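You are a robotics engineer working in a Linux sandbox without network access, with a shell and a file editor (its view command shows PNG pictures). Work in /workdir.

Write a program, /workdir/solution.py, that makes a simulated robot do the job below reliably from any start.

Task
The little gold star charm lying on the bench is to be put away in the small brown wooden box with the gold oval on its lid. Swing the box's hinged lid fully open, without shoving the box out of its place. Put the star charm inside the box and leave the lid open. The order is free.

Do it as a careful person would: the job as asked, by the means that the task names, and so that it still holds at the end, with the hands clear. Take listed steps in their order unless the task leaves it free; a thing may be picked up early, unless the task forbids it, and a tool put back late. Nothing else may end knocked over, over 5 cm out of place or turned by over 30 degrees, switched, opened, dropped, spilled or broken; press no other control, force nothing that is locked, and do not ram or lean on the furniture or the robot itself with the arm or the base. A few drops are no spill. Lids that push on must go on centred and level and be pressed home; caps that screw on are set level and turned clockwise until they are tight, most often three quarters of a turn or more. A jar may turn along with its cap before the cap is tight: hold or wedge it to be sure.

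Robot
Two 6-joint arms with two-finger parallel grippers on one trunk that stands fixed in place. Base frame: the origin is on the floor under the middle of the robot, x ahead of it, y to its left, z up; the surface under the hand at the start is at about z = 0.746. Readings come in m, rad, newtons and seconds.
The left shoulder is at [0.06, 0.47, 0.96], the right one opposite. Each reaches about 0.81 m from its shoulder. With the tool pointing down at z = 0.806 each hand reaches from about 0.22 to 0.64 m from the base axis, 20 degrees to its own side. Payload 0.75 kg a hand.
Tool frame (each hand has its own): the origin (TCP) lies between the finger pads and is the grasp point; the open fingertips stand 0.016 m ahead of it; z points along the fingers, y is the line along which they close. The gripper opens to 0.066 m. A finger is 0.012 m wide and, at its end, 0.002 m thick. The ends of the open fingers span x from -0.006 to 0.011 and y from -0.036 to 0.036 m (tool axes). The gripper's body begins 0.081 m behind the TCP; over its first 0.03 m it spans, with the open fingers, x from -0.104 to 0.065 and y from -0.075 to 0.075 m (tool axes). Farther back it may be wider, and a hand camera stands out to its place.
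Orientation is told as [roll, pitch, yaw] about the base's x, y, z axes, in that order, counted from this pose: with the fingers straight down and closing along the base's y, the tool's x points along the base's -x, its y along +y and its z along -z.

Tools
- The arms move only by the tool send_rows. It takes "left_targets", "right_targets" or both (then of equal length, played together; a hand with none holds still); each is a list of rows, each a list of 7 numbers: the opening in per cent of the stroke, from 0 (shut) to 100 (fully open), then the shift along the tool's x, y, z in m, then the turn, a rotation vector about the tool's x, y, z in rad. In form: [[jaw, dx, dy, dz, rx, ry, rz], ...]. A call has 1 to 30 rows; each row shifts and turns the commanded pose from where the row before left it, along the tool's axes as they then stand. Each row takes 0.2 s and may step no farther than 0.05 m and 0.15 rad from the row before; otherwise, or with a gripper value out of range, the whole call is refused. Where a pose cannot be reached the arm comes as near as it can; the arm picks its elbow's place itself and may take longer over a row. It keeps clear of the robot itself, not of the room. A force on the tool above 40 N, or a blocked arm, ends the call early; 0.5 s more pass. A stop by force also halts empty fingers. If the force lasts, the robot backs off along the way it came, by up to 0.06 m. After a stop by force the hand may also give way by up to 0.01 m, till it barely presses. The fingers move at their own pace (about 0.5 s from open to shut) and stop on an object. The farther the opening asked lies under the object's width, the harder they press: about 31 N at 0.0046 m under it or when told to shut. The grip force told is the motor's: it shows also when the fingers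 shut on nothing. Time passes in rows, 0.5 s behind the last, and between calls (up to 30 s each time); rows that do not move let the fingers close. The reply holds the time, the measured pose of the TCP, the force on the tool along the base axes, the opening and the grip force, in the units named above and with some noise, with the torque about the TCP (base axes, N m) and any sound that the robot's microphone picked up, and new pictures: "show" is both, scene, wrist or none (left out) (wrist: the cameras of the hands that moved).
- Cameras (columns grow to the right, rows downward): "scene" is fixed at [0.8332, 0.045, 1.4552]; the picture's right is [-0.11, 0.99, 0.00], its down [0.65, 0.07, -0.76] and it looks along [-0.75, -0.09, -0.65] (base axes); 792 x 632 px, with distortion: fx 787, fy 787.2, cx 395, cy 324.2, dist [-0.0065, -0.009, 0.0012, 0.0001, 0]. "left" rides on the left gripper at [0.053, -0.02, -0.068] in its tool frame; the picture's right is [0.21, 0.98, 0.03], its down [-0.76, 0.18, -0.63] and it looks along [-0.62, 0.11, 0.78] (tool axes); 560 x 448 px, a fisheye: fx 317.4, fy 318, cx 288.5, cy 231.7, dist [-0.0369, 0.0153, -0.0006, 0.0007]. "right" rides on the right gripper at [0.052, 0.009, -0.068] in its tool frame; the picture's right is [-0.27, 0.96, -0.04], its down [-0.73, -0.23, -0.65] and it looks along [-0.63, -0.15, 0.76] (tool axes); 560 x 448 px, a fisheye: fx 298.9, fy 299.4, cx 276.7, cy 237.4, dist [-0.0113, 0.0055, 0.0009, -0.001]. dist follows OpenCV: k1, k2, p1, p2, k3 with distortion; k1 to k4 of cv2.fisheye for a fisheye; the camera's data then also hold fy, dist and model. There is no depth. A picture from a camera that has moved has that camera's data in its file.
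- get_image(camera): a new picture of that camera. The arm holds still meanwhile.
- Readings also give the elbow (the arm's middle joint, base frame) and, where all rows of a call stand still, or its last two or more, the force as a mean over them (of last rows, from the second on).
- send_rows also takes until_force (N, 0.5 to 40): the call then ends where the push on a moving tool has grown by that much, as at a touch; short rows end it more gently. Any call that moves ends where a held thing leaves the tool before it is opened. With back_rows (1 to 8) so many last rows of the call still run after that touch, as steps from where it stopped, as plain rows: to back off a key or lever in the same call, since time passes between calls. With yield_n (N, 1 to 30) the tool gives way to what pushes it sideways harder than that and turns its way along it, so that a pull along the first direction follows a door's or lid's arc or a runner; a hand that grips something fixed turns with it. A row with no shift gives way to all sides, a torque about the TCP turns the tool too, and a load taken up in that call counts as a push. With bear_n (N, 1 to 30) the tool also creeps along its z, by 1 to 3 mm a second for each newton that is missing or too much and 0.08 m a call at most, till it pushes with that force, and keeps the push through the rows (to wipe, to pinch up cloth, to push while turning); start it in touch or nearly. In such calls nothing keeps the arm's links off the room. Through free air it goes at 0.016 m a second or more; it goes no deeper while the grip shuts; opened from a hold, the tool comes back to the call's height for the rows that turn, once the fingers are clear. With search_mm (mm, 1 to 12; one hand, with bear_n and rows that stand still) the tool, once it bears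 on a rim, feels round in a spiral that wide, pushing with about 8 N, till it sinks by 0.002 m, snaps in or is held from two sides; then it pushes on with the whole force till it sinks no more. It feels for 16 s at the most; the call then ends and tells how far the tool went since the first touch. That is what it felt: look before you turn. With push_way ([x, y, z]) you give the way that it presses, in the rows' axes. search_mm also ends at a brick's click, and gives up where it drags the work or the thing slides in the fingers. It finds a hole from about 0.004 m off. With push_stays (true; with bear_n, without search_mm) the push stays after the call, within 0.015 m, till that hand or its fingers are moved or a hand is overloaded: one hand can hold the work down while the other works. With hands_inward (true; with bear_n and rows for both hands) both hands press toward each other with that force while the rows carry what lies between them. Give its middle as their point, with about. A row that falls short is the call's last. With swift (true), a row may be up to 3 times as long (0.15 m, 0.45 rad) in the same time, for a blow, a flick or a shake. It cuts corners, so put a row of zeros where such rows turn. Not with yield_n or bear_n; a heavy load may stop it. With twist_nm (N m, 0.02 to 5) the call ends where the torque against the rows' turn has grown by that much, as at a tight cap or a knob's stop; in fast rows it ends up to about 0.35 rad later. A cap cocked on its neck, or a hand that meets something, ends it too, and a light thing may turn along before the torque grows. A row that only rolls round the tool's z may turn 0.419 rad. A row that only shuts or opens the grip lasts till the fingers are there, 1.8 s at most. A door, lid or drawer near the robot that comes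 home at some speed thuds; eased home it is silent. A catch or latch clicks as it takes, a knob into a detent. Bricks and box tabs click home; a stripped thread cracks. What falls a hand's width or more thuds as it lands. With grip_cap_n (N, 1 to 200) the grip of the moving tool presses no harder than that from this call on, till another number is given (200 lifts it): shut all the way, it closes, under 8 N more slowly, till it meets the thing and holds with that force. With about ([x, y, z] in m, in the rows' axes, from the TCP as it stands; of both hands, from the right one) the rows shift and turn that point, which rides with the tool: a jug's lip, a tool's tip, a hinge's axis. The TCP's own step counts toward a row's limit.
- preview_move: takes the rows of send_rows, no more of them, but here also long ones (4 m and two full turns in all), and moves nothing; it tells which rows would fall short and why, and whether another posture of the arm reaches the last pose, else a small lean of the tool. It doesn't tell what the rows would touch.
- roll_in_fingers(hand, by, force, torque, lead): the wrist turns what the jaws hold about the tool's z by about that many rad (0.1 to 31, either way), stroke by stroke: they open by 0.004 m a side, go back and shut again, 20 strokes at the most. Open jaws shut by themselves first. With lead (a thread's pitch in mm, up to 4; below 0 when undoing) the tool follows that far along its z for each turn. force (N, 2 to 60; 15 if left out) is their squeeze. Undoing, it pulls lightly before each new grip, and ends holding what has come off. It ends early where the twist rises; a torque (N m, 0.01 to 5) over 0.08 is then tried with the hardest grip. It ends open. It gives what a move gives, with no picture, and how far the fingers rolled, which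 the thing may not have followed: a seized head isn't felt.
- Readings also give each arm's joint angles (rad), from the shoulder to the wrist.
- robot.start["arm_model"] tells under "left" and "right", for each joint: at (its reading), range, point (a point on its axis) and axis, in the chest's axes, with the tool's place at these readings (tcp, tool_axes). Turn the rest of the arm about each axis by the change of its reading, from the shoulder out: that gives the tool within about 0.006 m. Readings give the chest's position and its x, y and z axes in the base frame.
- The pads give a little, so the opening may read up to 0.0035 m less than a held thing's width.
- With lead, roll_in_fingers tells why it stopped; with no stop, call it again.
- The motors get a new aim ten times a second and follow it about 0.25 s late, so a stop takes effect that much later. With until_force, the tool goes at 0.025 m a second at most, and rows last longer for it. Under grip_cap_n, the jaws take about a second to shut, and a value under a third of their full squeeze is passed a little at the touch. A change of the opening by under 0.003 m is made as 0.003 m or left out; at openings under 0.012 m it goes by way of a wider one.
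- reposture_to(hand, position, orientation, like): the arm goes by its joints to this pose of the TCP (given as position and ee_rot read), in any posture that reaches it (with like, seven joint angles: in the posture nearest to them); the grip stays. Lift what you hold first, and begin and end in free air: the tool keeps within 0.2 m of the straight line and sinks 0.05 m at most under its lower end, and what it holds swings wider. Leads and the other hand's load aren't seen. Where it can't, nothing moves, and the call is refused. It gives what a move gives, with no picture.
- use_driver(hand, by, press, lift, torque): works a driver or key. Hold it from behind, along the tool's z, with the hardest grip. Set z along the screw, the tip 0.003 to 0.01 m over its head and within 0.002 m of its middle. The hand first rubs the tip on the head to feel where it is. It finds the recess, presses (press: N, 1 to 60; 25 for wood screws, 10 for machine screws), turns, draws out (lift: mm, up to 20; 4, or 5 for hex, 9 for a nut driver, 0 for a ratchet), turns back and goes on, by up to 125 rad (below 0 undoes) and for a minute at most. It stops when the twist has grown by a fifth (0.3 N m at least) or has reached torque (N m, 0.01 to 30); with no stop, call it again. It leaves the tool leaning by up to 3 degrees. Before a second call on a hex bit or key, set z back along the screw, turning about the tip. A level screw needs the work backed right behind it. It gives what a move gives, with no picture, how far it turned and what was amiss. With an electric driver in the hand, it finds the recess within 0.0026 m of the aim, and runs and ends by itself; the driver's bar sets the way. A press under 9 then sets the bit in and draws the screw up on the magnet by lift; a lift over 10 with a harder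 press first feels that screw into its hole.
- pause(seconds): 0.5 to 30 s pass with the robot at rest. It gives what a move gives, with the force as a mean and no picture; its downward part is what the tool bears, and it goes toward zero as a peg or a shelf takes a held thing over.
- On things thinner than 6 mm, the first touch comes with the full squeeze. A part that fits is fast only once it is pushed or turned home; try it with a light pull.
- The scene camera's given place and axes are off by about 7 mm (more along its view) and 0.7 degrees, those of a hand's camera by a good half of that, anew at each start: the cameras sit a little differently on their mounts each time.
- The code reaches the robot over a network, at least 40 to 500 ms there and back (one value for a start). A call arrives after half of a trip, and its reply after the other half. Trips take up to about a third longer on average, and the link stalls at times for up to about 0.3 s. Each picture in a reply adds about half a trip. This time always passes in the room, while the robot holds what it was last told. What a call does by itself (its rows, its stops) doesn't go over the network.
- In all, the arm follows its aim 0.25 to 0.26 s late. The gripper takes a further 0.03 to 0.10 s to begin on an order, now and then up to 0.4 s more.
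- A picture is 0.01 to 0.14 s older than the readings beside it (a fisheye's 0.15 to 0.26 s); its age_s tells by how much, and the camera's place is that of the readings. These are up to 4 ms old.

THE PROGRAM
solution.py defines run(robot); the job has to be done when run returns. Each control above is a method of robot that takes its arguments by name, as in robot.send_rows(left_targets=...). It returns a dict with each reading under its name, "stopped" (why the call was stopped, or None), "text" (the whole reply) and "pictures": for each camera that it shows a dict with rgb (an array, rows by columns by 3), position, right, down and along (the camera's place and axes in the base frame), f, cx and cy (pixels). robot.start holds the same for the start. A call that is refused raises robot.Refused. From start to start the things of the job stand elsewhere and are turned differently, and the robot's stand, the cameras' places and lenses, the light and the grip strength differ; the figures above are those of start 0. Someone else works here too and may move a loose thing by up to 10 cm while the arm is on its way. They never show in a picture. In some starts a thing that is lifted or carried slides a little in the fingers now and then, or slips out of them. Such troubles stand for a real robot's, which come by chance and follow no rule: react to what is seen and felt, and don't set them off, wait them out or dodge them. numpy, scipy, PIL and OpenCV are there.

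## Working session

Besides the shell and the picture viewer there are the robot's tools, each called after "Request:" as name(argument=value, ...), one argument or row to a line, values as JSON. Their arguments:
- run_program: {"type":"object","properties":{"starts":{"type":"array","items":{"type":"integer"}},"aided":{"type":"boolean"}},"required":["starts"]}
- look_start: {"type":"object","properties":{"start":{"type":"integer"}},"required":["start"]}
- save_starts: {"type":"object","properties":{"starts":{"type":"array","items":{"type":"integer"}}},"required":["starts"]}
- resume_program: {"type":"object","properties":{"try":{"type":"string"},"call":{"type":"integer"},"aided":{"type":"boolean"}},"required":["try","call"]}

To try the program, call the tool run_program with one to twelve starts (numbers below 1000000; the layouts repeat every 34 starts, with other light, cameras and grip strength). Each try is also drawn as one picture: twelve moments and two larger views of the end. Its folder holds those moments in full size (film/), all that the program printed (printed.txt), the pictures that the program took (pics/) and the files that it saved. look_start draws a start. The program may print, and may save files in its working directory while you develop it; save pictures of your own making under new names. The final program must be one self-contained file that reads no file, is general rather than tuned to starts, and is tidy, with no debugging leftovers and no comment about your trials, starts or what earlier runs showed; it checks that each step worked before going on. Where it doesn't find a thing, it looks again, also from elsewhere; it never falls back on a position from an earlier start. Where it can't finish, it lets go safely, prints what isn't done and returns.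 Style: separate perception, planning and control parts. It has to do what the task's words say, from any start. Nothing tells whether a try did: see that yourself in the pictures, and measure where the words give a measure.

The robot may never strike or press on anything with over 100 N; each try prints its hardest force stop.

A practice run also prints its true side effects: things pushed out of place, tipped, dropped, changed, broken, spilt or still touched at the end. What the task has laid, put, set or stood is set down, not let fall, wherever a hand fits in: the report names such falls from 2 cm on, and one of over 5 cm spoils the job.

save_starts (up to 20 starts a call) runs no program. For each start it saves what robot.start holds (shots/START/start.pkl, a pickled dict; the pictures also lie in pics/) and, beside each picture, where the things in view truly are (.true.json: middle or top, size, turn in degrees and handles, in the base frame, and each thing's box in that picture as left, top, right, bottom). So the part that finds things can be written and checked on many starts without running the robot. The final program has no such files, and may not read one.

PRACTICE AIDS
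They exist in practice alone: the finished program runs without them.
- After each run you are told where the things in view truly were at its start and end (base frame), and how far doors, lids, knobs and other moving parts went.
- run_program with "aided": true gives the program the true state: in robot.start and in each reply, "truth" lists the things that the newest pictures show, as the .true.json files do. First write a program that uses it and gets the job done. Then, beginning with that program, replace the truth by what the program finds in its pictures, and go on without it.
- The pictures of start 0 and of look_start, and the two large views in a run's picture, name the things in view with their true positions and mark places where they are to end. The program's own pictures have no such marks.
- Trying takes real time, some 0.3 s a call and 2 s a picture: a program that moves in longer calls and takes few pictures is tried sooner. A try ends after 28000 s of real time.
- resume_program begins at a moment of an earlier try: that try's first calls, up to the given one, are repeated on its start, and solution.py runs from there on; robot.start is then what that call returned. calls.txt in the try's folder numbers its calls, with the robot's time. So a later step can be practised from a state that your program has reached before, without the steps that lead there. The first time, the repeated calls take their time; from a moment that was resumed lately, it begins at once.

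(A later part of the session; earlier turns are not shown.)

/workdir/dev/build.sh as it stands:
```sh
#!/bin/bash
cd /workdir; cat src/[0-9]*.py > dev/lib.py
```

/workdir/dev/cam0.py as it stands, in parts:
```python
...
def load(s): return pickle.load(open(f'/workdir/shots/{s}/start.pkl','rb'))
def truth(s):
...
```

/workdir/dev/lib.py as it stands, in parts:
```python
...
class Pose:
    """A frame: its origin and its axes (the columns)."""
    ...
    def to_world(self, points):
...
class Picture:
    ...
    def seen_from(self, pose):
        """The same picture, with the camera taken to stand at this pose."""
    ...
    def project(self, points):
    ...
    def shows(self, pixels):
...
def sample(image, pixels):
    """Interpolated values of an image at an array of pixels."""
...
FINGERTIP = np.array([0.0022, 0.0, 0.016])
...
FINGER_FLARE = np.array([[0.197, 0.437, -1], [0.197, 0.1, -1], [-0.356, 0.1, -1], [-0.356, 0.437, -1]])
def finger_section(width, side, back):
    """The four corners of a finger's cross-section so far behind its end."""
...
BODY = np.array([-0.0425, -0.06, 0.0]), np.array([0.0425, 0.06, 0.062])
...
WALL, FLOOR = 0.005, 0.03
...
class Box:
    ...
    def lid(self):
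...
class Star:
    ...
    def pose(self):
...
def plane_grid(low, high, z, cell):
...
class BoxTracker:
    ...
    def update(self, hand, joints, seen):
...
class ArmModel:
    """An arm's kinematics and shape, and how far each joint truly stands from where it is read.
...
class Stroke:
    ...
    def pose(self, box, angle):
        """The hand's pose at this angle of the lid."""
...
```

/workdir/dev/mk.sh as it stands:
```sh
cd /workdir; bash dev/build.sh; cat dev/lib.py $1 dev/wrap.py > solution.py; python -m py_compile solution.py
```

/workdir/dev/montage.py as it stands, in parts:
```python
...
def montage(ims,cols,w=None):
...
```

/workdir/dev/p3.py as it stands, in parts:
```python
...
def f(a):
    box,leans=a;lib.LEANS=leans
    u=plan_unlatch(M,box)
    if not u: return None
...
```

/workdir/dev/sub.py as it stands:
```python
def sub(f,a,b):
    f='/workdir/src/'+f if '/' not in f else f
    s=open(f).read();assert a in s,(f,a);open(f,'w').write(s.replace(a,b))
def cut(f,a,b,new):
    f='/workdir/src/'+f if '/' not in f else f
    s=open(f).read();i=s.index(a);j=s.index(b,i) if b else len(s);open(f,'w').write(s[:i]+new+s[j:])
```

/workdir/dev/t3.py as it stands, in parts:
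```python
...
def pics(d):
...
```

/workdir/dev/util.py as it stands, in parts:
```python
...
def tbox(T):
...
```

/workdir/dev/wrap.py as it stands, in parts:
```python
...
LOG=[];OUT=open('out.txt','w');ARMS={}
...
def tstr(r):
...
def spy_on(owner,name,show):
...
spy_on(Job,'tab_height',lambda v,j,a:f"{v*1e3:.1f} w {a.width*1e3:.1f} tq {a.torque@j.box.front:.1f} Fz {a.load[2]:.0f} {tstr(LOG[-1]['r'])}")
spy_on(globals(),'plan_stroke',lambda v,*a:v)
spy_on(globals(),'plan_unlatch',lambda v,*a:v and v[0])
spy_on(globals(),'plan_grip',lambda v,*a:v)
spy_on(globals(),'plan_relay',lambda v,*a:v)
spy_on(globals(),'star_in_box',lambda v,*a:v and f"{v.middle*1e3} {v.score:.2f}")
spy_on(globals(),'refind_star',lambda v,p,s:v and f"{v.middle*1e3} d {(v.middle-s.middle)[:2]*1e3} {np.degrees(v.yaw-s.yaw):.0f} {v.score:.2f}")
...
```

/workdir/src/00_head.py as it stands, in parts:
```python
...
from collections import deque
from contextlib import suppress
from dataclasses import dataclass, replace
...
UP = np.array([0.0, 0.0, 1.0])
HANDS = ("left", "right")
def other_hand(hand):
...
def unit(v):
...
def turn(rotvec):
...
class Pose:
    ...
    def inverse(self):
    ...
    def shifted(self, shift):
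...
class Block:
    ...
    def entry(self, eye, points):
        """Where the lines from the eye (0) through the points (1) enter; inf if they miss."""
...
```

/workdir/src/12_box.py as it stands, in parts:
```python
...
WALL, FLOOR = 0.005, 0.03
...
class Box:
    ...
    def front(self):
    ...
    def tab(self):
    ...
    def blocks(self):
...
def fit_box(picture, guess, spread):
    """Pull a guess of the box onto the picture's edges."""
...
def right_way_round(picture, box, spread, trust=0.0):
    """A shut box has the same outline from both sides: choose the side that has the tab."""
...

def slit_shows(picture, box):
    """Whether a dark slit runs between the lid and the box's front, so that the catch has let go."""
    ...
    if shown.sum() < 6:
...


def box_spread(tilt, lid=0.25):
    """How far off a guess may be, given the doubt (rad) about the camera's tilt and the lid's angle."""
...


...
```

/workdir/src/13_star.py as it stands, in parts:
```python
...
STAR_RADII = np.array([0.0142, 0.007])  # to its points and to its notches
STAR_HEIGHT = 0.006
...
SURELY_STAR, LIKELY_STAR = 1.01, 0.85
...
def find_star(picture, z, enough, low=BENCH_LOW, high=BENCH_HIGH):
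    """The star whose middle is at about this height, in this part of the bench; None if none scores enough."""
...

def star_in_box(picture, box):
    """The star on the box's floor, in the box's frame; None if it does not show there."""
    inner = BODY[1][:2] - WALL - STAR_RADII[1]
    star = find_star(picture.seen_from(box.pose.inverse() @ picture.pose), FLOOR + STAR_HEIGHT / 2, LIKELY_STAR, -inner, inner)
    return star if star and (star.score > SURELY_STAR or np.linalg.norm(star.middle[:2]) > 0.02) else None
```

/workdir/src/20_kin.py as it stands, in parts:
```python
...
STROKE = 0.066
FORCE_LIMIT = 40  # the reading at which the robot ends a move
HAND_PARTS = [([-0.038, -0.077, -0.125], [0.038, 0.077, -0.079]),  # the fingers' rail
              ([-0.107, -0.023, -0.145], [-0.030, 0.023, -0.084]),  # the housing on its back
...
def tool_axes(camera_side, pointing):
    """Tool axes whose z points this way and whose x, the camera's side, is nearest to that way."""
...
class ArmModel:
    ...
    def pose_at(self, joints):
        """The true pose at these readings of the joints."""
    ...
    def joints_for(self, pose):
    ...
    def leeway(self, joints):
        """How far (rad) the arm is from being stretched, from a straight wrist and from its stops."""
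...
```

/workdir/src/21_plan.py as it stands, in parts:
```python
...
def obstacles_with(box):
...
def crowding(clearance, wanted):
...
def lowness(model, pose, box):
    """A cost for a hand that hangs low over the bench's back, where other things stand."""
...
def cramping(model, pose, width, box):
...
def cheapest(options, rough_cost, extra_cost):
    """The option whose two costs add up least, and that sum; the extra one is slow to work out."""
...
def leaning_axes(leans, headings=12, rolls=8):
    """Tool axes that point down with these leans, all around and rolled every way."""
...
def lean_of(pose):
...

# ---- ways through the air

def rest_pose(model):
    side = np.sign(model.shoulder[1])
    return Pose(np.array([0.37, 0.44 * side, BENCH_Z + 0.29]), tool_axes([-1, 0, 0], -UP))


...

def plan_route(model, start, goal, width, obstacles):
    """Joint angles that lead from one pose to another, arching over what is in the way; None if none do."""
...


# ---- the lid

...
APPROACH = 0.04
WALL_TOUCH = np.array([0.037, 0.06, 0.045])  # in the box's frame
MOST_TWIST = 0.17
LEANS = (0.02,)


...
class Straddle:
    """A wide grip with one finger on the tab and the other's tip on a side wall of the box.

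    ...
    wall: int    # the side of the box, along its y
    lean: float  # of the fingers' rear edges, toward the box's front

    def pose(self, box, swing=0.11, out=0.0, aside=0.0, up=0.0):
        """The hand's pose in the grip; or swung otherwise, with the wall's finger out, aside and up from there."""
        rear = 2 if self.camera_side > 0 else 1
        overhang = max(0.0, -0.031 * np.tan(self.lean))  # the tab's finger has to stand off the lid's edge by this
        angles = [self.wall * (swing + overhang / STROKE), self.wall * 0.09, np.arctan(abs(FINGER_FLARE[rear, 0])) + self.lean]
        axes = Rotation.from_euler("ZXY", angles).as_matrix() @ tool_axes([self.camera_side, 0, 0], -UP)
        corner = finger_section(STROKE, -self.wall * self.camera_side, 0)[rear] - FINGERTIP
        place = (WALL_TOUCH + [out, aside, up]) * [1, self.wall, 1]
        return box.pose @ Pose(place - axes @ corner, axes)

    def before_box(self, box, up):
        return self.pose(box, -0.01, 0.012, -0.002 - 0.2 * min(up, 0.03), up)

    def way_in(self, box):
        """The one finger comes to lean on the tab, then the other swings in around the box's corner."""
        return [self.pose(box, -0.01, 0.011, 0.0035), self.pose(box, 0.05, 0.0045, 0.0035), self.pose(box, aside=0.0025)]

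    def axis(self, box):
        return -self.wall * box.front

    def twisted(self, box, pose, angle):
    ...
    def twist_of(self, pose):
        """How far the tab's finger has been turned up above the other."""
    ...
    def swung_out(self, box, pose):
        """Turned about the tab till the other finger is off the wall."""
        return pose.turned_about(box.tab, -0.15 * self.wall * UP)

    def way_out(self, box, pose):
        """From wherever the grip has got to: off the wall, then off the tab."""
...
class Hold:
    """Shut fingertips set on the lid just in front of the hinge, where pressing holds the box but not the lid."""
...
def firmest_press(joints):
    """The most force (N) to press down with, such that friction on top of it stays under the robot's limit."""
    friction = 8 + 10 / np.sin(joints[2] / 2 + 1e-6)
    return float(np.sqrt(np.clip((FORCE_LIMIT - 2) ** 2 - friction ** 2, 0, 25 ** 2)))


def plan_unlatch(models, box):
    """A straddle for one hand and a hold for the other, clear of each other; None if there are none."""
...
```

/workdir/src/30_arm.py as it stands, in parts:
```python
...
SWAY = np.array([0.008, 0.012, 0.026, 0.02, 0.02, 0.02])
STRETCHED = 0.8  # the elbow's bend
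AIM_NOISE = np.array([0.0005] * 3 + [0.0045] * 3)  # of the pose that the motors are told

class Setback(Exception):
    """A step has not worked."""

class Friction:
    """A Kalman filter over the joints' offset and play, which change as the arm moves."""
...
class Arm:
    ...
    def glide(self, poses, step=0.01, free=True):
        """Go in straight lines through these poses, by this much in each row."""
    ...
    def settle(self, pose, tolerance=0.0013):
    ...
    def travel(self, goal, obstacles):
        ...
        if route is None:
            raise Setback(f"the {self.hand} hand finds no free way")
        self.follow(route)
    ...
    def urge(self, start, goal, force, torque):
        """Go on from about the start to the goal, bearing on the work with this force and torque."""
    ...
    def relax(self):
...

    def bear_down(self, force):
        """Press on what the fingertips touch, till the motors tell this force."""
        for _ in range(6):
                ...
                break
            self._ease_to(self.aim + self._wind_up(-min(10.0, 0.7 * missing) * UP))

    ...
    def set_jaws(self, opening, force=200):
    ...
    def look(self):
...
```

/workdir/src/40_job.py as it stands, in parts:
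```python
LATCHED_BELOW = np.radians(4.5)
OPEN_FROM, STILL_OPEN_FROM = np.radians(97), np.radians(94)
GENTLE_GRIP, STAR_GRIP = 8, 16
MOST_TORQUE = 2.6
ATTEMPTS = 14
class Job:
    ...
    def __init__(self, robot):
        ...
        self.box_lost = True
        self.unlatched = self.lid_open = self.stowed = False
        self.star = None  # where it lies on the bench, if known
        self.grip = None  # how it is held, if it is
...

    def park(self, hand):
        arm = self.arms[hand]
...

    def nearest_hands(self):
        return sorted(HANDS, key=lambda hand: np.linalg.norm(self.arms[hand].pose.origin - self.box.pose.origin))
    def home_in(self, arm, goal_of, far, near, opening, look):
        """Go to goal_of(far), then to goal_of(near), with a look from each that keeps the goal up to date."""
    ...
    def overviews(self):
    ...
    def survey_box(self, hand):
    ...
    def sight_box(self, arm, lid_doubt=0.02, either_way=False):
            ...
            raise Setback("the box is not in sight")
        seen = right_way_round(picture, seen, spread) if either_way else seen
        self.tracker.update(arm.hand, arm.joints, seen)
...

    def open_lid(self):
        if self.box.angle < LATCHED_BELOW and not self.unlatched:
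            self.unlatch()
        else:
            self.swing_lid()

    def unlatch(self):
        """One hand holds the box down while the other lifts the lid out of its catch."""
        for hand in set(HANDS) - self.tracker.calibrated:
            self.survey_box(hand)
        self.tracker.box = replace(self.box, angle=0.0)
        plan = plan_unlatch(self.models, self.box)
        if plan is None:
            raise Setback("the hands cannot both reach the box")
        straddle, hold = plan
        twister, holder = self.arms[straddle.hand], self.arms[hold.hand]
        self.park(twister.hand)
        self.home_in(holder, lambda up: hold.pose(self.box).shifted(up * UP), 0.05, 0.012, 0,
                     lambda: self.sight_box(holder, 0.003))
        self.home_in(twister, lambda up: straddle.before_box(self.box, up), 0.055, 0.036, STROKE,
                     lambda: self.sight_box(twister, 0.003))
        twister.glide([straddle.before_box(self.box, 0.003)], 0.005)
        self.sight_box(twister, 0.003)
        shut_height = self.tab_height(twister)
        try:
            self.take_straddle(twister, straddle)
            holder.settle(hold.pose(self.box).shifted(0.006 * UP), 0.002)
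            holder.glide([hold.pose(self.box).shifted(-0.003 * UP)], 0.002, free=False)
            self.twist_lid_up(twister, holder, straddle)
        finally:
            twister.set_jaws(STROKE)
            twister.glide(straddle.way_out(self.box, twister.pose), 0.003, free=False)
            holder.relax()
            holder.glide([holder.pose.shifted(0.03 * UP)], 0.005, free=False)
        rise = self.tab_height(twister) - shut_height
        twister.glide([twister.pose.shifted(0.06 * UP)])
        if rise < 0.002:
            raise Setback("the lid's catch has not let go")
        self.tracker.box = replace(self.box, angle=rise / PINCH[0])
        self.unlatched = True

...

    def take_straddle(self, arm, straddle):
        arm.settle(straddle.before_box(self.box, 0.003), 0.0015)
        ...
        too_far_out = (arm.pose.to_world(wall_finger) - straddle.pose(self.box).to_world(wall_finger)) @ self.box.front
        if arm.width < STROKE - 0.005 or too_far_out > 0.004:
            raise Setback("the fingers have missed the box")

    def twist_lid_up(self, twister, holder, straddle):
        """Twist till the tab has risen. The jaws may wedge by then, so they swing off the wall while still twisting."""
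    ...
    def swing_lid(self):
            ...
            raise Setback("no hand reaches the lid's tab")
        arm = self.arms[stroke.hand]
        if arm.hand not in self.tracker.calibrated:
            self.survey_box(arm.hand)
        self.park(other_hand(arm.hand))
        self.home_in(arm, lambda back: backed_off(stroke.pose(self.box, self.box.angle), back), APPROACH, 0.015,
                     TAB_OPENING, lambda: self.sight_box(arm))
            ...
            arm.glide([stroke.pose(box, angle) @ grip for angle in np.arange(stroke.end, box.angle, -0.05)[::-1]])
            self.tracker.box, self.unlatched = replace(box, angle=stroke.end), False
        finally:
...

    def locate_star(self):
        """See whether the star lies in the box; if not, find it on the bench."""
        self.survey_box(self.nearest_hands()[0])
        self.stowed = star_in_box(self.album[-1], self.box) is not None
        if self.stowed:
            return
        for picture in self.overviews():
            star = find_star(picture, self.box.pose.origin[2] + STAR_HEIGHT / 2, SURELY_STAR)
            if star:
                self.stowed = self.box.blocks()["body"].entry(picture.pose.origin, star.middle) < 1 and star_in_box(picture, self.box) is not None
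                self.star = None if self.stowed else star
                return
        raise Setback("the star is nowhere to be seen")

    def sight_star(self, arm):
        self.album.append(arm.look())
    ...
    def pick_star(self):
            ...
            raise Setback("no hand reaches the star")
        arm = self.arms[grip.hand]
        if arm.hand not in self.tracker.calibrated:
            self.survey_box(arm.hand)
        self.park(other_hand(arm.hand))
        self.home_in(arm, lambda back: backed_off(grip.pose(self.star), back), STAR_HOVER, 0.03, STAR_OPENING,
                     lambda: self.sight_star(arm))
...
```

View /workdir/view/a.png

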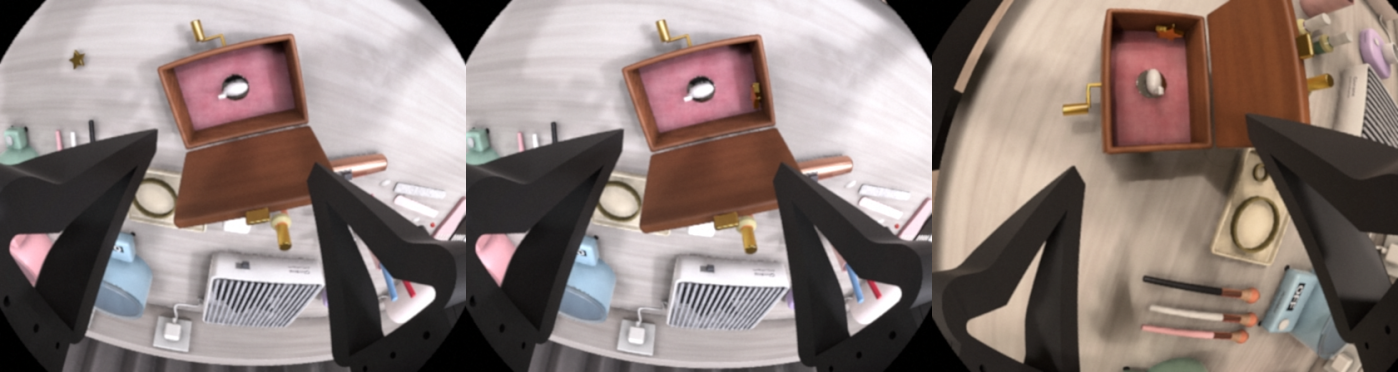

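```bash
cd /workdir; cat > dev/s7.py <<'EOF'
from util import *
from t3 import pics
ims=[];rows=[]
for d in sorted(glob.glob('runs/03[5-9]_*')):
    n={True:0,False:0}
    for i,e,p in pics(d):
        if 'box' not in e or 'survey' not in e['tag'] or e['box'][2]<1.5: continue
        b=Box(Pose(*e['box'][:2]),e['box'][2]);s=e['T']['star charm'];inside=s['centre'][2]>e['T']['music box']['centre'][2]-0.01
        n[inside]+=1
        if n[inside]>2: continue
        inner=BODY[1][:2]-WALL
        g=b.pose.to_world(plane_grid(-inner,inner,BODY[1][2],0.001));px=p.project(g)
        y=sample(p.yellow,px);r=sample(p.red,px)
        lidp=p.project(b.lid.to_world(plane_grid([.01,-.05],[.075,.05],-.002,.005)));ly=np.median(sample(p.yellow,lidp));lr=np.median(sample(p.red,lidp))
        v=y-0.6*r
        print(d[5:],i,inside,s['tilt'],'lid y,r',ly.round(2),lr.round(2),'y top',np.sort(y.ravel())[[-10,-40,-100]],'v top',np.sort(v.ravel())[[-10,-40,-100]])
        rgb=sample(e['r']['pictures'][e['h']]['rgb'],px)[...,::-1]
        ims.append(np.hstack([rgb,cv2.cvtColor(np.clip(y*250,0,255).astype(np.uint8),8),cv2.cvtColor(np.clip(v*400+40,0,255).astype(np.uint8),8)]))
cv2.imwrite('view/a.png',montage(ims[:20],4,340))
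EOF
python dev/s7.py
```

```text
Traceback (most recent call last):
  File "/workdir/dev/s7.py", line 19, in <module>
    cv2.imwrite('view/a.png',montage(ims[:20],4,340))
                             ~~~~~~~^^^^^^^^^^^^^^^^
  File "/workdir/dev/montage.py", line 4, in montage
    h=max(i.shape[0] for i in ims); W=max(i.shape[1] for i in ims)
ValueError: max() iterable argument is empty
```

View /workdir/view/a.png

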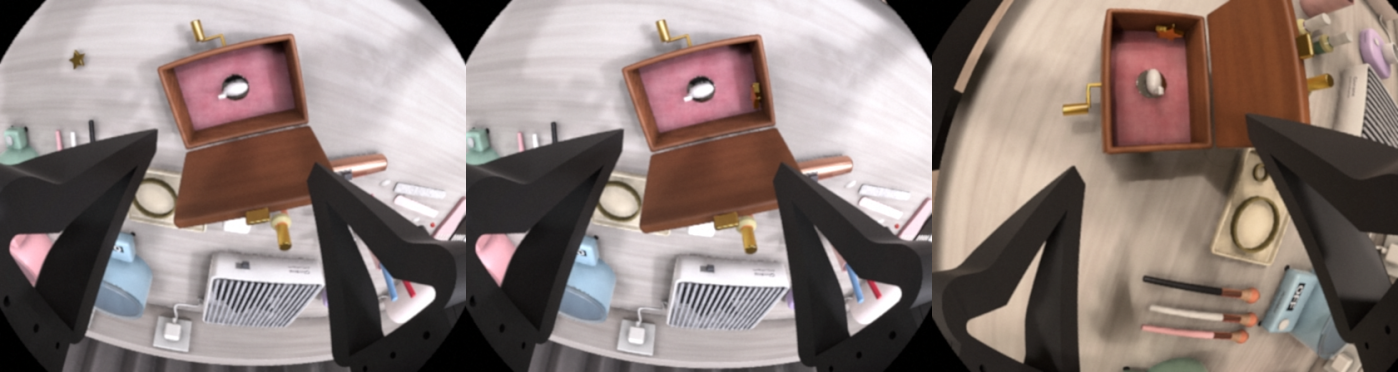

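```bash
cd /workdir; sed -i "s/'survey' not in e\['tag'\]/e['width']<0.06/" dev/s7.py; python dev/s7.py
```

```text
035_start0 52 False 0 lid y,r 0.14 0.29 y top [0.26 0.26 0.25] v top [0.13 0.1  0.08]
035_start0 59 False 0 lid y,r 0.11 0.32 y top [0.3  0.29 0.28] v top [0.07 0.06 0.05]
035_start0 92 True 0 lid y,r 0.1 0.31 y top [0.59 0.58 0.52] v top [0.45 0.44 0.39]
035_start5 36 False 0 lid y,r 0.27 0.42 y top [0.33 0.32 0.31] v top [0.08 0.07 0.06]
035_start5 69 True 0 lid y,r 0.27 0.42 y top [0.54 0.53 0.47] v top [0.42 0.41 0.35]
035_start7 36 False 0 lid y,r 0.15 0.41 y top [0.23 0.21 0.2 ] v top [ 0.03  0.01 -0.01]
035_start7 67 False 0 lid y,r 0.15 0.41 y top [0.23 0.22 0.21] v top [ 0.03  0.01 -0.02]
035_start7 136 True 180 lid y,r 0.15 0.4 y top [0.67 0.65 0.59] v top [0.55 0.54 0.48]
036_start10 194 False 0 lid y,r 0.25 0.41 y top [0.3  0.29 0.28] v top [0.05 0.04 0.04]
036_start10 231 False 0 lid y,r 0.26 0.42 y top [0.3  0.3  0.29] v top [0.05 0.05 0.04]
036_start10 304 True 90 lid y,r 0.26 0.41 y top [0.87 0.6  0.48] v top [0.55 0.43 0.26]
036_start10 338 True 90 lid y,r 0.35 0.42 y top [0.98 0.79 0.67] v top [0.67 0.53 0.43]
036_start17 101 False 0 lid y,r 0.09 0.43 y top [0.21 0.2  0.19] v top [ 0.05  0.03 -0.01]
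036_start17 115 False 0 lid y,r 0.13 0.38 y top [0.23 0.22 0.22] v top [0.04 0.02 0.  ]
036_start17 151 True 0 lid y,r 0.14 0.38 y top [0.46 0.45 0.41] v top [0.35 0.33 0.3 ]
036_start3 82 False 0 lid y,r 0.3 0.39 y top [0.36 0.34 0.34] v top [0.11 0.11 0.1 ]
036_start3 112 False 0 lid y,r 0.27 0.39 y top [0.38 0.37 0.36] v top [0.13 0.11 0.11]
036_start3 167 True 11 lid y,r 0.3 0.38 y top [0.58 0.56 0.52] v top [0.47 0.46 0.4 ]
```

```bash
cd /workdir/dev; cat > ed.py <<'EOF'
from sub import *
# --- perception
cut('12_box.py','def slit_shows','def box_spread','''def slit_depth(picture, box):
    """How much darker than its banks (0 to 1) the seam is between the lid and the box's front."""
    seam = np.stack(np.meshgrid(BODY[1][0], np.linspace(-0.052, 0.052, 27), np.linspace(0.054, 0.076, 45)), -1)[:, 0]
    pixels = picture.project(box.pose.to_world(seam))
    light = cv2.blur(sample(picture.rgb, pixels)[..., 0], (5, 1)) + 0.02
    banks = np.minimum(np.maximum.accumulate(light, 1), np.maximum.accumulate(light[:, ::-1], 1)[:, ::-1])
    depths = 1 - (light / banks).min(1)[picture.shows(pixels).all(1)]
    return float(np.median(depths)) if len(depths) else 0.0


''')
cut('13_star.py','def star_in_box',None,'''def star_in_box(picture, box):
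    """Whether the star shows inside the open box: as a patch of gold clear of the rim, or by its shape."""
    picture = picture.seen_from(box.pose.inverse() @ picture.pose)
    outer, cell = BODY[1][:2], 0.001
    grid = plane_grid(-outer, outer, BODY[1][2], cell)
    pixels = picture.project(grid)
    gold = cell ** 2 * ((sample(picture.yellow - 0.6 * picture.red, pixels) > 0.23) & picture.shows(pixels))
    from_outside = (outer - np.abs(grid[..., :2])).min(-1)
    if gold[from_outside > WALL].sum() > max(4e-5, 10 * gold[from_outside < 0.7 * WALL].sum()):
        return True
    inner = outer - WALL - STAR_RADII[1]
    return find_star(picture, FLOOR + STAR_HEIGHT / 2, SURELY_STAR, -inner, inner) is not None


''')
# --- planning
cut('21_plan.py','''    lean: float  # of the fingers' rear''','''    def axis(self, box):''','''    lean: float  # of the fingers' rear edges, toward the box's front

    def pose(self, box, entered=1.0, aside=0.0, up=0.0):
        """The hand's pose in the grip; or swung in only by a share, with the wall's finger aside and up from there."""
        rear = 2 if self.camera_side > 0 else 1
        stand_off = 0.0079 + max(-0.028 * self.lean, 0.006 * self.lean)  # keeps the tab's finger off the box's front
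        swing, upright_edge = entered * stand_off / STROKE - 0.01, np.arctan(abs(FINGER_FLARE[rear, 0])) + 0.02
        axes = Rotation.from_euler("ZXY", [self.wall * swing, self.wall * 0.09, upright_edge]).as_matrix()
        axes = turn([0, self.lean, 0]) @ axes @ tool_axes([self.camera_side, 0, 0], -UP)
        corner = finger_section(STROKE, -self.wall * self.camera_side, 0)[rear] - FINGERTIP
        out = (1 - entered) * stand_off + 0.0036 * (1 - entered) ** 2
        place = (WALL_TOUCH + [out, aside, up + 0.03 * self.lean]) * [1, self.wall, 1]
        return box.pose @ Pose(place - axes @ corner, axes)

    def before_box(self, box, up):
        return self.pose(box, 0.0, -0.002 - 0.2 * min(up, 0.03), up)

    def way_in(self, box):
        """The one finger comes to lean on the tab, then the other swings in around the box's corner."""
        return [self.pose(box, 0.0, 0.0035), self.pose(box, 0.5, 0.0035), self.pose(box, 1.0, 0.0025)]

''')
sub('21_plan.py','''box.tab, -0.15 * self.wall * UP)''','''box.tab, min(-0.15, 0.4 * self.lean - 0.15) * self.wall * UP)''')
cut('21_plan.py','def plan_unlatch',None,'''def straddle_options(model, box, wall):
    """The straddles that this arm can make, each with its cost."""
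    for side, lean in itertools.product((1, -1), STRADDLE_LEANS):
        straddle = Straddle(model.hand, side, wall, lean)
        pose = straddle.pose(box)
        strain = max(map(model.strain, [pose, straddle.before_box(box, APPROACH), straddle.twisted(box, pose, MOST_TWIST)]))
        if np.isfinite(strain):
            stretch = max(0.0, STRETCHED - model.inverse(pose)[2])
            yield strain + 40 * stretch ** 2 + 12 * abs(lean) + 40 * lean ** 2 + cramping(model, pose, STROKE, box), straddle


def hold_options(model, box, end):
    """The holds that this arm can make, each with its cost."""
    for axes in leaning_axes((0, 0.2, 0.4, 0.6, 0.8, 1.0)):
        hold = Hold(model.hand, axes, end)
        pose = hold.pose(box)
        strain = max(model.strain(pose), model.strain(pose.shifted(APPROACH * UP)))
        if np.isfinite(strain):
            weakness = HOLDING_FORCE - firmest_press(model.inverse(pose))
            yield strain + lean_of(pose) ** 2 + 0.4 * weakness + cramping(model, pose, 0, box), hold


def plan_unlatch(models, box):
    """A straddle for one hand and a hold for the other, clear of each other; None if there are none."""
    pairs, bulk = [], {}
    for twister, wall in itertools.product(HANDS, (1, -1)):
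        twists = list(straddle_options(models[twister], box, wall))
        bulk.update({straddle: models[twister].blocks(straddle.pose(box), STROKE) for _, straddle in twists})
        pairs += itertools.product(twists, hold_options(models[other_hand(twister)], box, -wall) if twists else [])

    def closeness(pair):
        (_, straddle), (_, hold) = pair
        return crowding(models[hold.hand].clearance(hold.pose(box), 0, bulk[straddle]), 0.025)

    pair, _ = cheapest(pairs, lambda pair: pair[0][0] + pair[1][0], closeness)
    return pair and (pair[0][1], pair[1][1])


''')
sub('21_plan.py','LEANS = (0.02,)\n','STRADDLE_LEANS = (-0.25, -0.15, -0.07, 0.0, 0.12, 0.22)\nHOLDING_FORCE = 25\n')
sub('21_plan.py','0, 25 ** 2)','0, HOLDING_FORCE ** 2)')
sub('30_arm.py',"STRETCHED = 0.8  # the elbow's bend\n",'')
sub('20_kin.py',"HAND_PARTS =","STRETCHED = 0.8  # the elbow's bend below which mere friction reads like a large force\nHAND_PARTS =")
cut('21_plan.py','def plan_route','# ---- the lid','''def plan_front_view(models, box):
    """A hand and its pose from which the camera looks into the seam under the lid's front edge."""
    poses = [Pose(box.tab - axes @ [-aside, 0, ahead], axes) for axes in leaning_axes((0, 0.2, 0.4, 0.6), rolls=12)
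             for aside, ahead in ((0.0, 0.05), (0.04, 0.04))]

    def effort(option):
        model, pose = models[option[0]], option[1]
        facing = unit(pose.to_world(model.eye) - box.tab) @ box.front
        return model.strain(pose) + lean_of(pose) ** 2 + 150 * (facing - 0.63) ** 2

    def tightness(option):
        model, pose = models[option[0]], option[1]
        return lowness(model, pose, box) + crowding(model.clearance(pose, STROKE, obstacles_with(box)) - 0.005, 0.025)

    return cheapest(itertools.product(models, poses), effort, tightness)[0]


def plan_route(model, start, goal, width, obstacles):
    """Joint angles that lead from one pose to another, arching around what is in the way; None if none do."""
    a, b = model.joints_for(start), model.joints_for(goal)
    share = np.linspace(0, 1, int(np.abs(b - a).max() / 0.08) + 10)[1:, None]
    wanted = min(0.03, *(model.clearance(pose, width, obstacles) - 0.003 for pose in (start, goal)))
    best, most = None, min(wanted, 0.0) - 0.002
    for detour, size in itertools.product(DETOURS, (0, 0.08, 0.16, 0.28, 0.42)):
        way = a + share * (b - a) + size * np.sqrt(np.abs(np.sin(np.pi * share))) * detour
        if size and min(model.leeway(joints).min() for joints in way) < 0:
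            continue
        clearance = min(model.clearance(model.pose_at(joints), width, obstacles) for joints in way)
        if clearance >= wanted:
            return way
        if clearance > most:
            best, most = way, clearance
    return best


''')
sub('21_plan.py','''# ---- ways through the air

''','''# ---- ways through the air

DETOURS = np.array([[0, -1, 0, 0, 0.3, 0], [0, -1.3, 0.9, 0, 0.3, 0]])  # of the joints: upward, and up and inward


''')
# --- control
sub('30_arm.py','''    def bear_down(self, force):
        """Press on what the fingertips touch, till the motors tell this force."""''','''    def bear_down(self, force, way):
        """Press this way on what the fingertips touch, till the motors tell this downward force."""''')
sub('30_arm.py','-min(10.0, 0.7 * missing) * UP','min(10.0, 0.7 * missing) * way')
sub('40_job.py','LATCHED_BELOW = np.radians(4.5)','SURELY_AJAR, OPEN_SLIT = np.radians(5.5), 0.48')
sub('40_job.py','MOST_TORQUE = 2.6','FIRST_TORQUE, MOST_TORQUE = 1.8, 2.6')
sub('40_job.py','self.unlatched = self.lid_open = self.stowed = False','self.lid_open = self.stowed = False\n        self.twists = 0   # tries at the catch so far')
sub('40_job.py','right_way_round(picture, seen, spread) if','right_way_round(picture, seen, spread, trust=0.1) if')
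sub('40_job.py','self.tracker.box, self.unlatched = replace(box, angle=stroke.end), False','self.tracker.box = replace(box, angle=stroke.end)')
cut('40_job.py','    def park(self','    def nearest_hands','''    def park(self, hand, make_way=True):
        """Take a hand aside; the other one first, if that stands in its way."""
        arm = self.arms[hand]
        if np.linalg.norm(arm.pose.origin - rest_pose(arm.model).origin) < 0.05:
            return
        try:
            self.travel(arm, rest_pose(arm.model))
        except NoWay:
            if not make_way:
                raise
            self.park(other_hand(hand), False)
            self.park(hand, False)

    def park_all(self):
        for hand in sorted(HANDS, key=lambda hand: -self.arms[hand].pose.origin[2]):
            self.park(hand)

''')
sub('30_arm.py','''class Friction:''','''class NoWay(Setback):
    """A hand cannot get to its goal without coming too near to something."""


class Friction:''')
sub('30_arm.py','Setback(f"the {self.hand} hand finds no','NoWay(f"the {self.hand} hand finds no')
cut('40_job.py','    def open_lid','    def take_straddle','''    def open_lid(self):
        if self.box.angle < SURELY_AJAR and self.looks_latched():
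            self.unlatch()
        else:
            self.swing_lid()

    def looks_latched(self):
        """Look at the box's front: out of its catch, the lid stands a little ajar."""
        hand, view = plan_front_view(self.models, self.box) or (None, None)
        if hand is None:
            raise Setback("no hand can look at the box's front")
        arm = self.take_turn(hand)
        self.travel(arm, view, STROKE)
        picture = self.sight_box(arm, 0.04, either_way=True)
        return self.box.angle < SURELY_AJAR and slit_depth(picture, self.box) < OPEN_SLIT

    def unlatch(self):
        """One hand holds the box down while the other lifts the lid out of its catch."""
        for hand in set(HANDS) - self.tracker.calibrated:
            self.survey_box(hand)
        self.tracker.box = replace(self.box, angle=0.0)
        plan = plan_unlatch(self.models, self.box)
        if plan is None:
            raise Setback("the hands cannot both reach the box")
        straddle, hold = plan
        twister, holder = self.arms[straddle.hand], self.take_turn(hold.hand)
        self.home_in(holder, lambda up: hold.pose(self.box).shifted(up * UP), 0.05, 0.012, 0,
                     lambda: self.sight_box(holder, 0.003))
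        self.home_in(twister, lambda up: straddle.before_box(self.box, up), 0.055, 0.036 - 0.03 * straddle.lean, STROKE,
                     lambda: self.sight_box(twister, 0.003))
        twister.glide([straddle.before_box(self.box, 0.003)], 0.005)
        self.sight_box(twister, 0.003)
        try:
            self.take_straddle(twister, straddle)
            with self.holding_down(holder, hold) as press:
                try:
                    self.twist_lid_up(twister, straddle, press)
                finally:
                    self.leave_straddle(twister, straddle)
        finally:
            twister.glide([twister.pose.shifted(0.06 * UP)])

    @contextmanager
    def holding_down(self, arm, hold):
        """Press the box on the bench meanwhile. Should it rear up, it is brought down before it is let go."""
        def press():
            arm.bear_down(firmest_press(arm.joints), 0.08 * self.box.front - UP)

        arm.settle(hold.pose(self.box).shifted(0.006 * UP), 0.002)
        arm.glide([hold.pose(self.box).shifted(-0.003 * UP)], 0.002, free=False)
        touch = arm.pose
        try:
            press()
            yield press
        finally:
            if (touch.origin - arm.pose.origin) @ self.box.front > 0.001:
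                arm.urge(arm.pose, touch.shifted(0.001 * self.box.front), 2 * self.box.front - 15 * UP, np.zeros(3))
            arm.relax()
            arm.glide([arm.pose.shifted(0.03 * UP)], 0.005, free=False)

    def tab_height(self, arm):
        return fit_box(arm.look(), self.box, box_spread(0.005, 0.04)).tab[2]

    def leave_straddle(self, arm, straddle):
        arm.set_jaws(STROKE)
        arm.glide(straddle.way_out(self.box, arm.pose), 0.003, free=False)

''')
sub('40_job.py','''too_far_out > 0.004:
''','''too_far_out > 0.004:
            self.leave_straddle(arm, straddle)
''')
cut('40_job.py','    def twist_lid_up','        twister.set_jaws(STROKE)\n        if twister.width >','''    def twist_lid_up(self, twister, straddle, press):
        """Twist till the tab has risen. The jaws may wedge by then, so they swing off the wall while still twisting."""
        box, axis = self.box, straddle.axis(self.box)
        sideways, swing = straddle.wall * box.side, straddle.wall * UP
        most_torque, rise = min(MOST_TORQUE, FIRST_TORQUE + 0.4 * self.twists), 0.0033 + 0.002 * self.twists
        self.twists += 1
        twister.set_jaws(STROKE - 0.01)
        grip, height = twister.pose, self.tab_height(twister)
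        angle = torque = 0.0
        for _ in range(15):
            twister.urge(*(straddle.twisted(box, grip, angle + step) for step in (0, 0.012)),
                         1.5 * UP - 2 * sideways, max(torque - 0.2, 0.3) * axis + 0.25 * swing)
            press()
            angle, torque = straddle.twist_of(twister.pose) - straddle.twist_of(grip), -twister.torque @ axis
            if (torque > most_torque or angle > MOST_TWIST or twister.width > STROKE + 0.0005
                    or (angle > 0.03 and self.tab_height(twister) > height + rise)):
                break
''')
sub('00_head.py','import suppress','import contextmanager, suppress')
sub('40_job.py','''    def nearest_hands''','''    def take_turn(self, hand):
        """The arm of this hand, with its joints' zeros known and the other one out of its way."""
        if hand not in self.tracker.calibrated:
            self.survey_box(hand)
        self.park(other_hand(hand))
        return self.arms[hand]

    def nearest_hands''')
sub('40_job.py','''        arm = self.arms[stroke.hand]
        if arm.hand not in self.tracker.calibrated:
            self.survey_box(arm.hand)
        self.park(other_hand(arm.hand))
''','''        arm = self.take_turn(stroke.hand)
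''')
sub('40_job.py','''        arm = self.arms[grip.hand]
        if arm.hand not in self.tracker.calibrated:
            self.survey_box(arm.hand)
        self.park(other_hand(arm.hand))
''','''        arm = self.take_turn(grip.hand)
''')
cut('40_job.py','    def locate_star','    def sight_star','''    def locate_star(self):
        """See whether the star lies in the box; if not, find it on the bench."""
        self.survey_box(self.nearest_hands()[0])
        self.stowed = star_in_box(self.album[-1], self.box)
        if self.stowed:
            return
        body = self.box.blocks()["body"]
        for picture in self.overviews():
            star = find_star(picture, self.box.pose.origin[2] + STAR_HEIGHT / 2, SURELY_STAR)
            if star and body.entry(picture.pose.origin, star.middle) > 1:
                self.star = star
                return
        raise Setback("the star is nowhere to be seen")

''')
sub('/workdir/dev/wrap.py','''lambda v,*a:v and f"{v.middle*1e3} {v.score:.2f}")''','''lambda v,*a:v)
spy_on(globals(),'slit_depth',lambda v,p,b:f"{v:.2f} facing {unit(p.pose.origin-b.tab)@b.front:.2f} a {np.degrees(b.angle):.1f} {tstr(LOG[-1]['r'])}")''')
EOF
python ed.py; bash mk.sh; sed -i 's/lib.LEANS/lib.STRADDLE_LEANS/; s/for leans in .*/for leans in (lib.STRADDLE_LEANS,):/; s/!=.02/!=0/' p3.py; time python p3.py
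```

```text
(-0.25, -0.15, -0.07, 0.0, 0.12, 0.22) none 2 tw<.65 1 hold<.8 5
    [(1, ('l', -1, 1, -0.07, 0.77, 23, 1.59)), (7, ('l', -1, 1, 0.22, 0.86, 46, 0.61)), (8, None), (10, ('r', 1, 1, 0.12, 0.7, 23, 1.8)), (14, ('l', -1, 1, 0.0, 0.62, 23, 1.32))]
[([0.37, 0.2], -66, ('l', -1, 1, 0.22, 0.86, 46, 0.61)), ([0.38, 0.21], -80, None), ([0.42, 0.0], 44, ('l', -1, 1, 0.0, 0.62, 23, 1.32)), ([0.41, 0.2], -175, ('l', 1, -1, 0.0, 1.92, 46, 0.53)), ([0.4, 0.2], 165, ('l', 1, -1, -0.07, 2.0, 46, 0.75)), ([0.39, 0.19], -84, None), ([0.37, 0.19], -157, ('l', 1, -1, 0.0, 1.82, 57, 0.61)), ([0.38, 0.16], 173, ('l', -1, -1, 0.0, 1.85, 34, 0.79))]
real	0m29.669s
user	0m56.739s
sys	0m0.092s
```

```bash
cd /workdir/dev; cat > p4.py <<'EOF'
from util import *
s=int(sys.argv[1]);st=load(s);M={h:ArmModel(st,h,np.array([.052,0,-.068])) for h in HANDS};box=replace(tbox(truth(s)),angle=0)
for h,wall,side,lean in itertools.product(HANDS,(1,-1),(1,-1),STRADDLE_LEANS):
    S=Straddle(h,side,wall,lean);p=S.pose(box);m=M[h]
    L=np.array([m.leeway(m.joints_for(q)) for q in (p,S.before_box(box,.04),S.twisted(box,p,.17))])
    if L.min()>-0.1 or L[0].min()>0.1: print(h,wall,side,lean,L.min(1),L.argmin(1))
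for h,e in itertools.product(HANDS,(1,-1)): print(h,e,min([c for c,_ in hold_options(M[h],box,e)],default=None))
EOF
python p4.py 14; python p4.py 10; python p4.py 1;  grep sight ../runs/036_start14/out.txt | head -3 | cut -c1-200
```

```text
left 1 1 -0.25 [0.6  0.25 0.81] [0 0 3]
left 1 1 -0.15 [0.57 0.24 0.85] [0 0 0]
left 1 1 -0.07 [0.53 0.23 0.82] [0 0 0]
left 1 1 0.0 [0.5  0.21 0.79] [0 0 0]
left 1 1 0.12 [0.48 0.17 0.76] [0 0 0]
left 1 1 0.22 [0.46 0.13 0.73] [0 0 0]
left 1 -1 -0.25 [0.54 0.24 0.84] [0 0 0]
left 1 -1 -0.15 [0.52 0.24 0.82] [0 0 0]
left 1 -1 -0.07 [0.49 0.23 0.8 ] [0 0 0]
left 1 -1 0.0 [0.47 0.22 0.78] [0 0 0]
left 1 -1 0.12 [0.46 0.2  0.76] [0 0 0]
left 1 -1 0.22 [0.45 0.16 0.74] [0 0 0]
left 1 0.29935732879864646
left -1 1.3863869214873663
right 1 0.33682640132362585
right -1 0.32396371339043045
left 1 1 -0.25 [0.77 0.73 1.01] [3 3 4]
left 1 1 -0.15 [0.74 0.72 1.  ] [3 3 3]
left 1 1 -0.07 [0.73 0.73 0.98] [3 3 3]
left 1 1 0.0 [0.72 0.74 0.96] [3 3 3]
left 1 1 0.12 [0.77 0.78 0.98] [3 3 3]
left 1 1 0.22 [0.81 0.82 1.01] [3 3 3]
left 1 -1 -0.25 [0.77 0.77 1.02] [3 3 4]
left 1 -1 -0.15 [0.72 0.74 0.99] [3 3 3]
left 1 -1 -0.07 [0.7  0.73 0.96] [3 3 3]
left 1 -1 0.0 [0.68 0.73 0.94] [3 3 3]
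left 1 -1 0.12 [0.7  0.74 0.94] [3 3 3]
left 1 -1 0.22 [0.73 0.77 0.96] [3 3 3]
left -1 1 -0.25 [0.67 0.9  0.44] [3 3 3]
left -1 1 -0.15 [0.69 0.9  0.46] [3 3 3]
left -1 1 -0.07 [0.71 0.9  0.5 ] [3 3 3]
left -1 1 0.0 [0.74 0.91 0.54] [3 3 3]
left -1 1 0.12 [0.77 0.94 0.6 ] [3 3 3]
left -1 1 0.22 [0.82 0.98 0.66] [3 3 3]
left -1 -1 -0.25 [0.76 0.94 0.54] [3 3 3]
left -1 -1 -0.15 [0.74 0.92 0.52] [3 3 3]
left -1 -1 -0.07 [0.74 0.91 0.52] [3 3 3]
left -1 -1 0.0 [0.75 0.91 0.53] [3 3 3]
left -1 -1 0.12 [0.76 0.92 0.56] [3 3 3]
left -1 -1 0.22 [0.79 0.94 0.6 ] [3 3 3]
right 1 1 -0.07 [ 0.25 -0.15  0.55] [0 0 0]
right 1 1 0.0 [0.36 0.14 0.61] [0 0 0]
right 1 1 0.12 [0.55 0.4  0.63] [0 0 3]
right 1 1 0.22 [0.66 0.54 0.55] [0 0 3]
right 1 -1 0.12 [0.31 0.1  0.59] [0 0 0]
right 1 -1 0.22 [0.48 0.35 0.7 ] [0 0 0]
right -1 1 0.12 [ 0.16  0.4  -0.15] [0 0 0]
right -1 1 0.22 [ 0.35  0.53 -0.15] [0 0 0]
right -1 -1 0.22 [ 0.15  0.35 -0.15] [0 0 0]
left 1 0.2631199908227513
left -1 0.24841564583211734
right 1 1.9474947754217558
right -1 17.38804760828566
left 1 1 -0.25 [0.74 0.44 0.89] [0 0 3]
left 1 1 -0.15 [0.63 0.33 0.86] [0 0 0]
left 1 1 -0.07 [0.53 0.23 0.78] [0 0 0]
left 1 1 0.0 [0.44 0.1  0.7 ] [0 0 0]
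left 1 1 0.12 [ 0.28 -0.15  0.58] [0 0 0]
left 1 -1 -0.25 [0.79 0.57 0.81] [0 0 3]
left 1 -1 -0.15 [0.7  0.48 0.92] [0 0 3]
left 1 -1 -0.07 [0.62 0.4  0.86] [0 0 0]
left 1 -1 0.0 [0.55 0.32 0.79] [0 0 0]
left 1 -1 0.12 [0.42 0.08 0.69] [0 0 0]
left 1 -1 0.22 [ 0.28 -0.15  0.58] [0 0 0]
left -1 1 -0.25 [ 0.23  0.44 -0.15] [0 0 0]
left -1 1 -0.15 [ 0.11  0.33 -0.15] [0 0 0]
left -1 -1 -0.25 [ 0.46  0.57 -0.15] [0 0 0]
left -1 -1 -0.15 [ 0.39  0.49 -0.15] [0 0 0]
left -1 -1 -0.07 [ 0.32  0.41 -0.15] [0 0 0]
left -1 -1 0.0 [ 0.25  0.33 -0.15] [0 0 0]
right 1 -1 -0.25 [ 0.27  0.36 -0.15] [0 0 0]
right -1 1 -0.25 [ 0.49 -0.02  0.71] [0 0 0]
right -1 1 -0.15 [ 0.28 -0.15  0.56] [0 0 0]
right -1 -1 -0.25 [0.62 0.35 0.82] [0 0 0]
right -1 -1 -0.15 [0.47 0.14 0.7 ] [0 0 0]
right -1 -1 -0.07 [ 0.32 -0.15  0.59] [0 0 0]
right -1 -1 0.0 [ 0.14 -0.15  0.48] [0 0 0]
left 1 0.23193125079441196
left -1 0.4474859804642074
right 1 0.34818131814981923
right -1 0.2335429994946187
   sight 6 left 0.92 [ -2.8   8.3 -15.4] [2.5 1.  0.9] lid -0.8 box [429.2  -1.8 752.7] 44.1  lid -0.0 box [0.422, 0.0, 0.774] 134.0 t0 star [0.314, -0.091, 0.746] t0
   sight 9 right 0.93 [-9.7  0.9 -7.7] [-0.4  1.3  0.8] lid 0.2 box [430.4  -1.1 750.7] 44.3  lid -0.0 box [0.422, 0.0, 0.774] 134.0 t0 star [0.314, -0.091, 0.746] t0
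```

```bash
cd /workdir/dev; cat > ed.py <<'EOF'
from sub import *
sub('21_plan.py','self.wall * 0.09, upright_edge','self.wall * (0.09 - 2 * up), upright_edge')
EOF
python ed.py; bash mk.sh; python p4.py 14 | sed -n '4p;10p'
```

```text
left 1 1 0.0 [0.5  0.43 0.79] [0 0 0]
left 1 -1 0.0 [0.47 0.44 0.78] [0 0 0]
```

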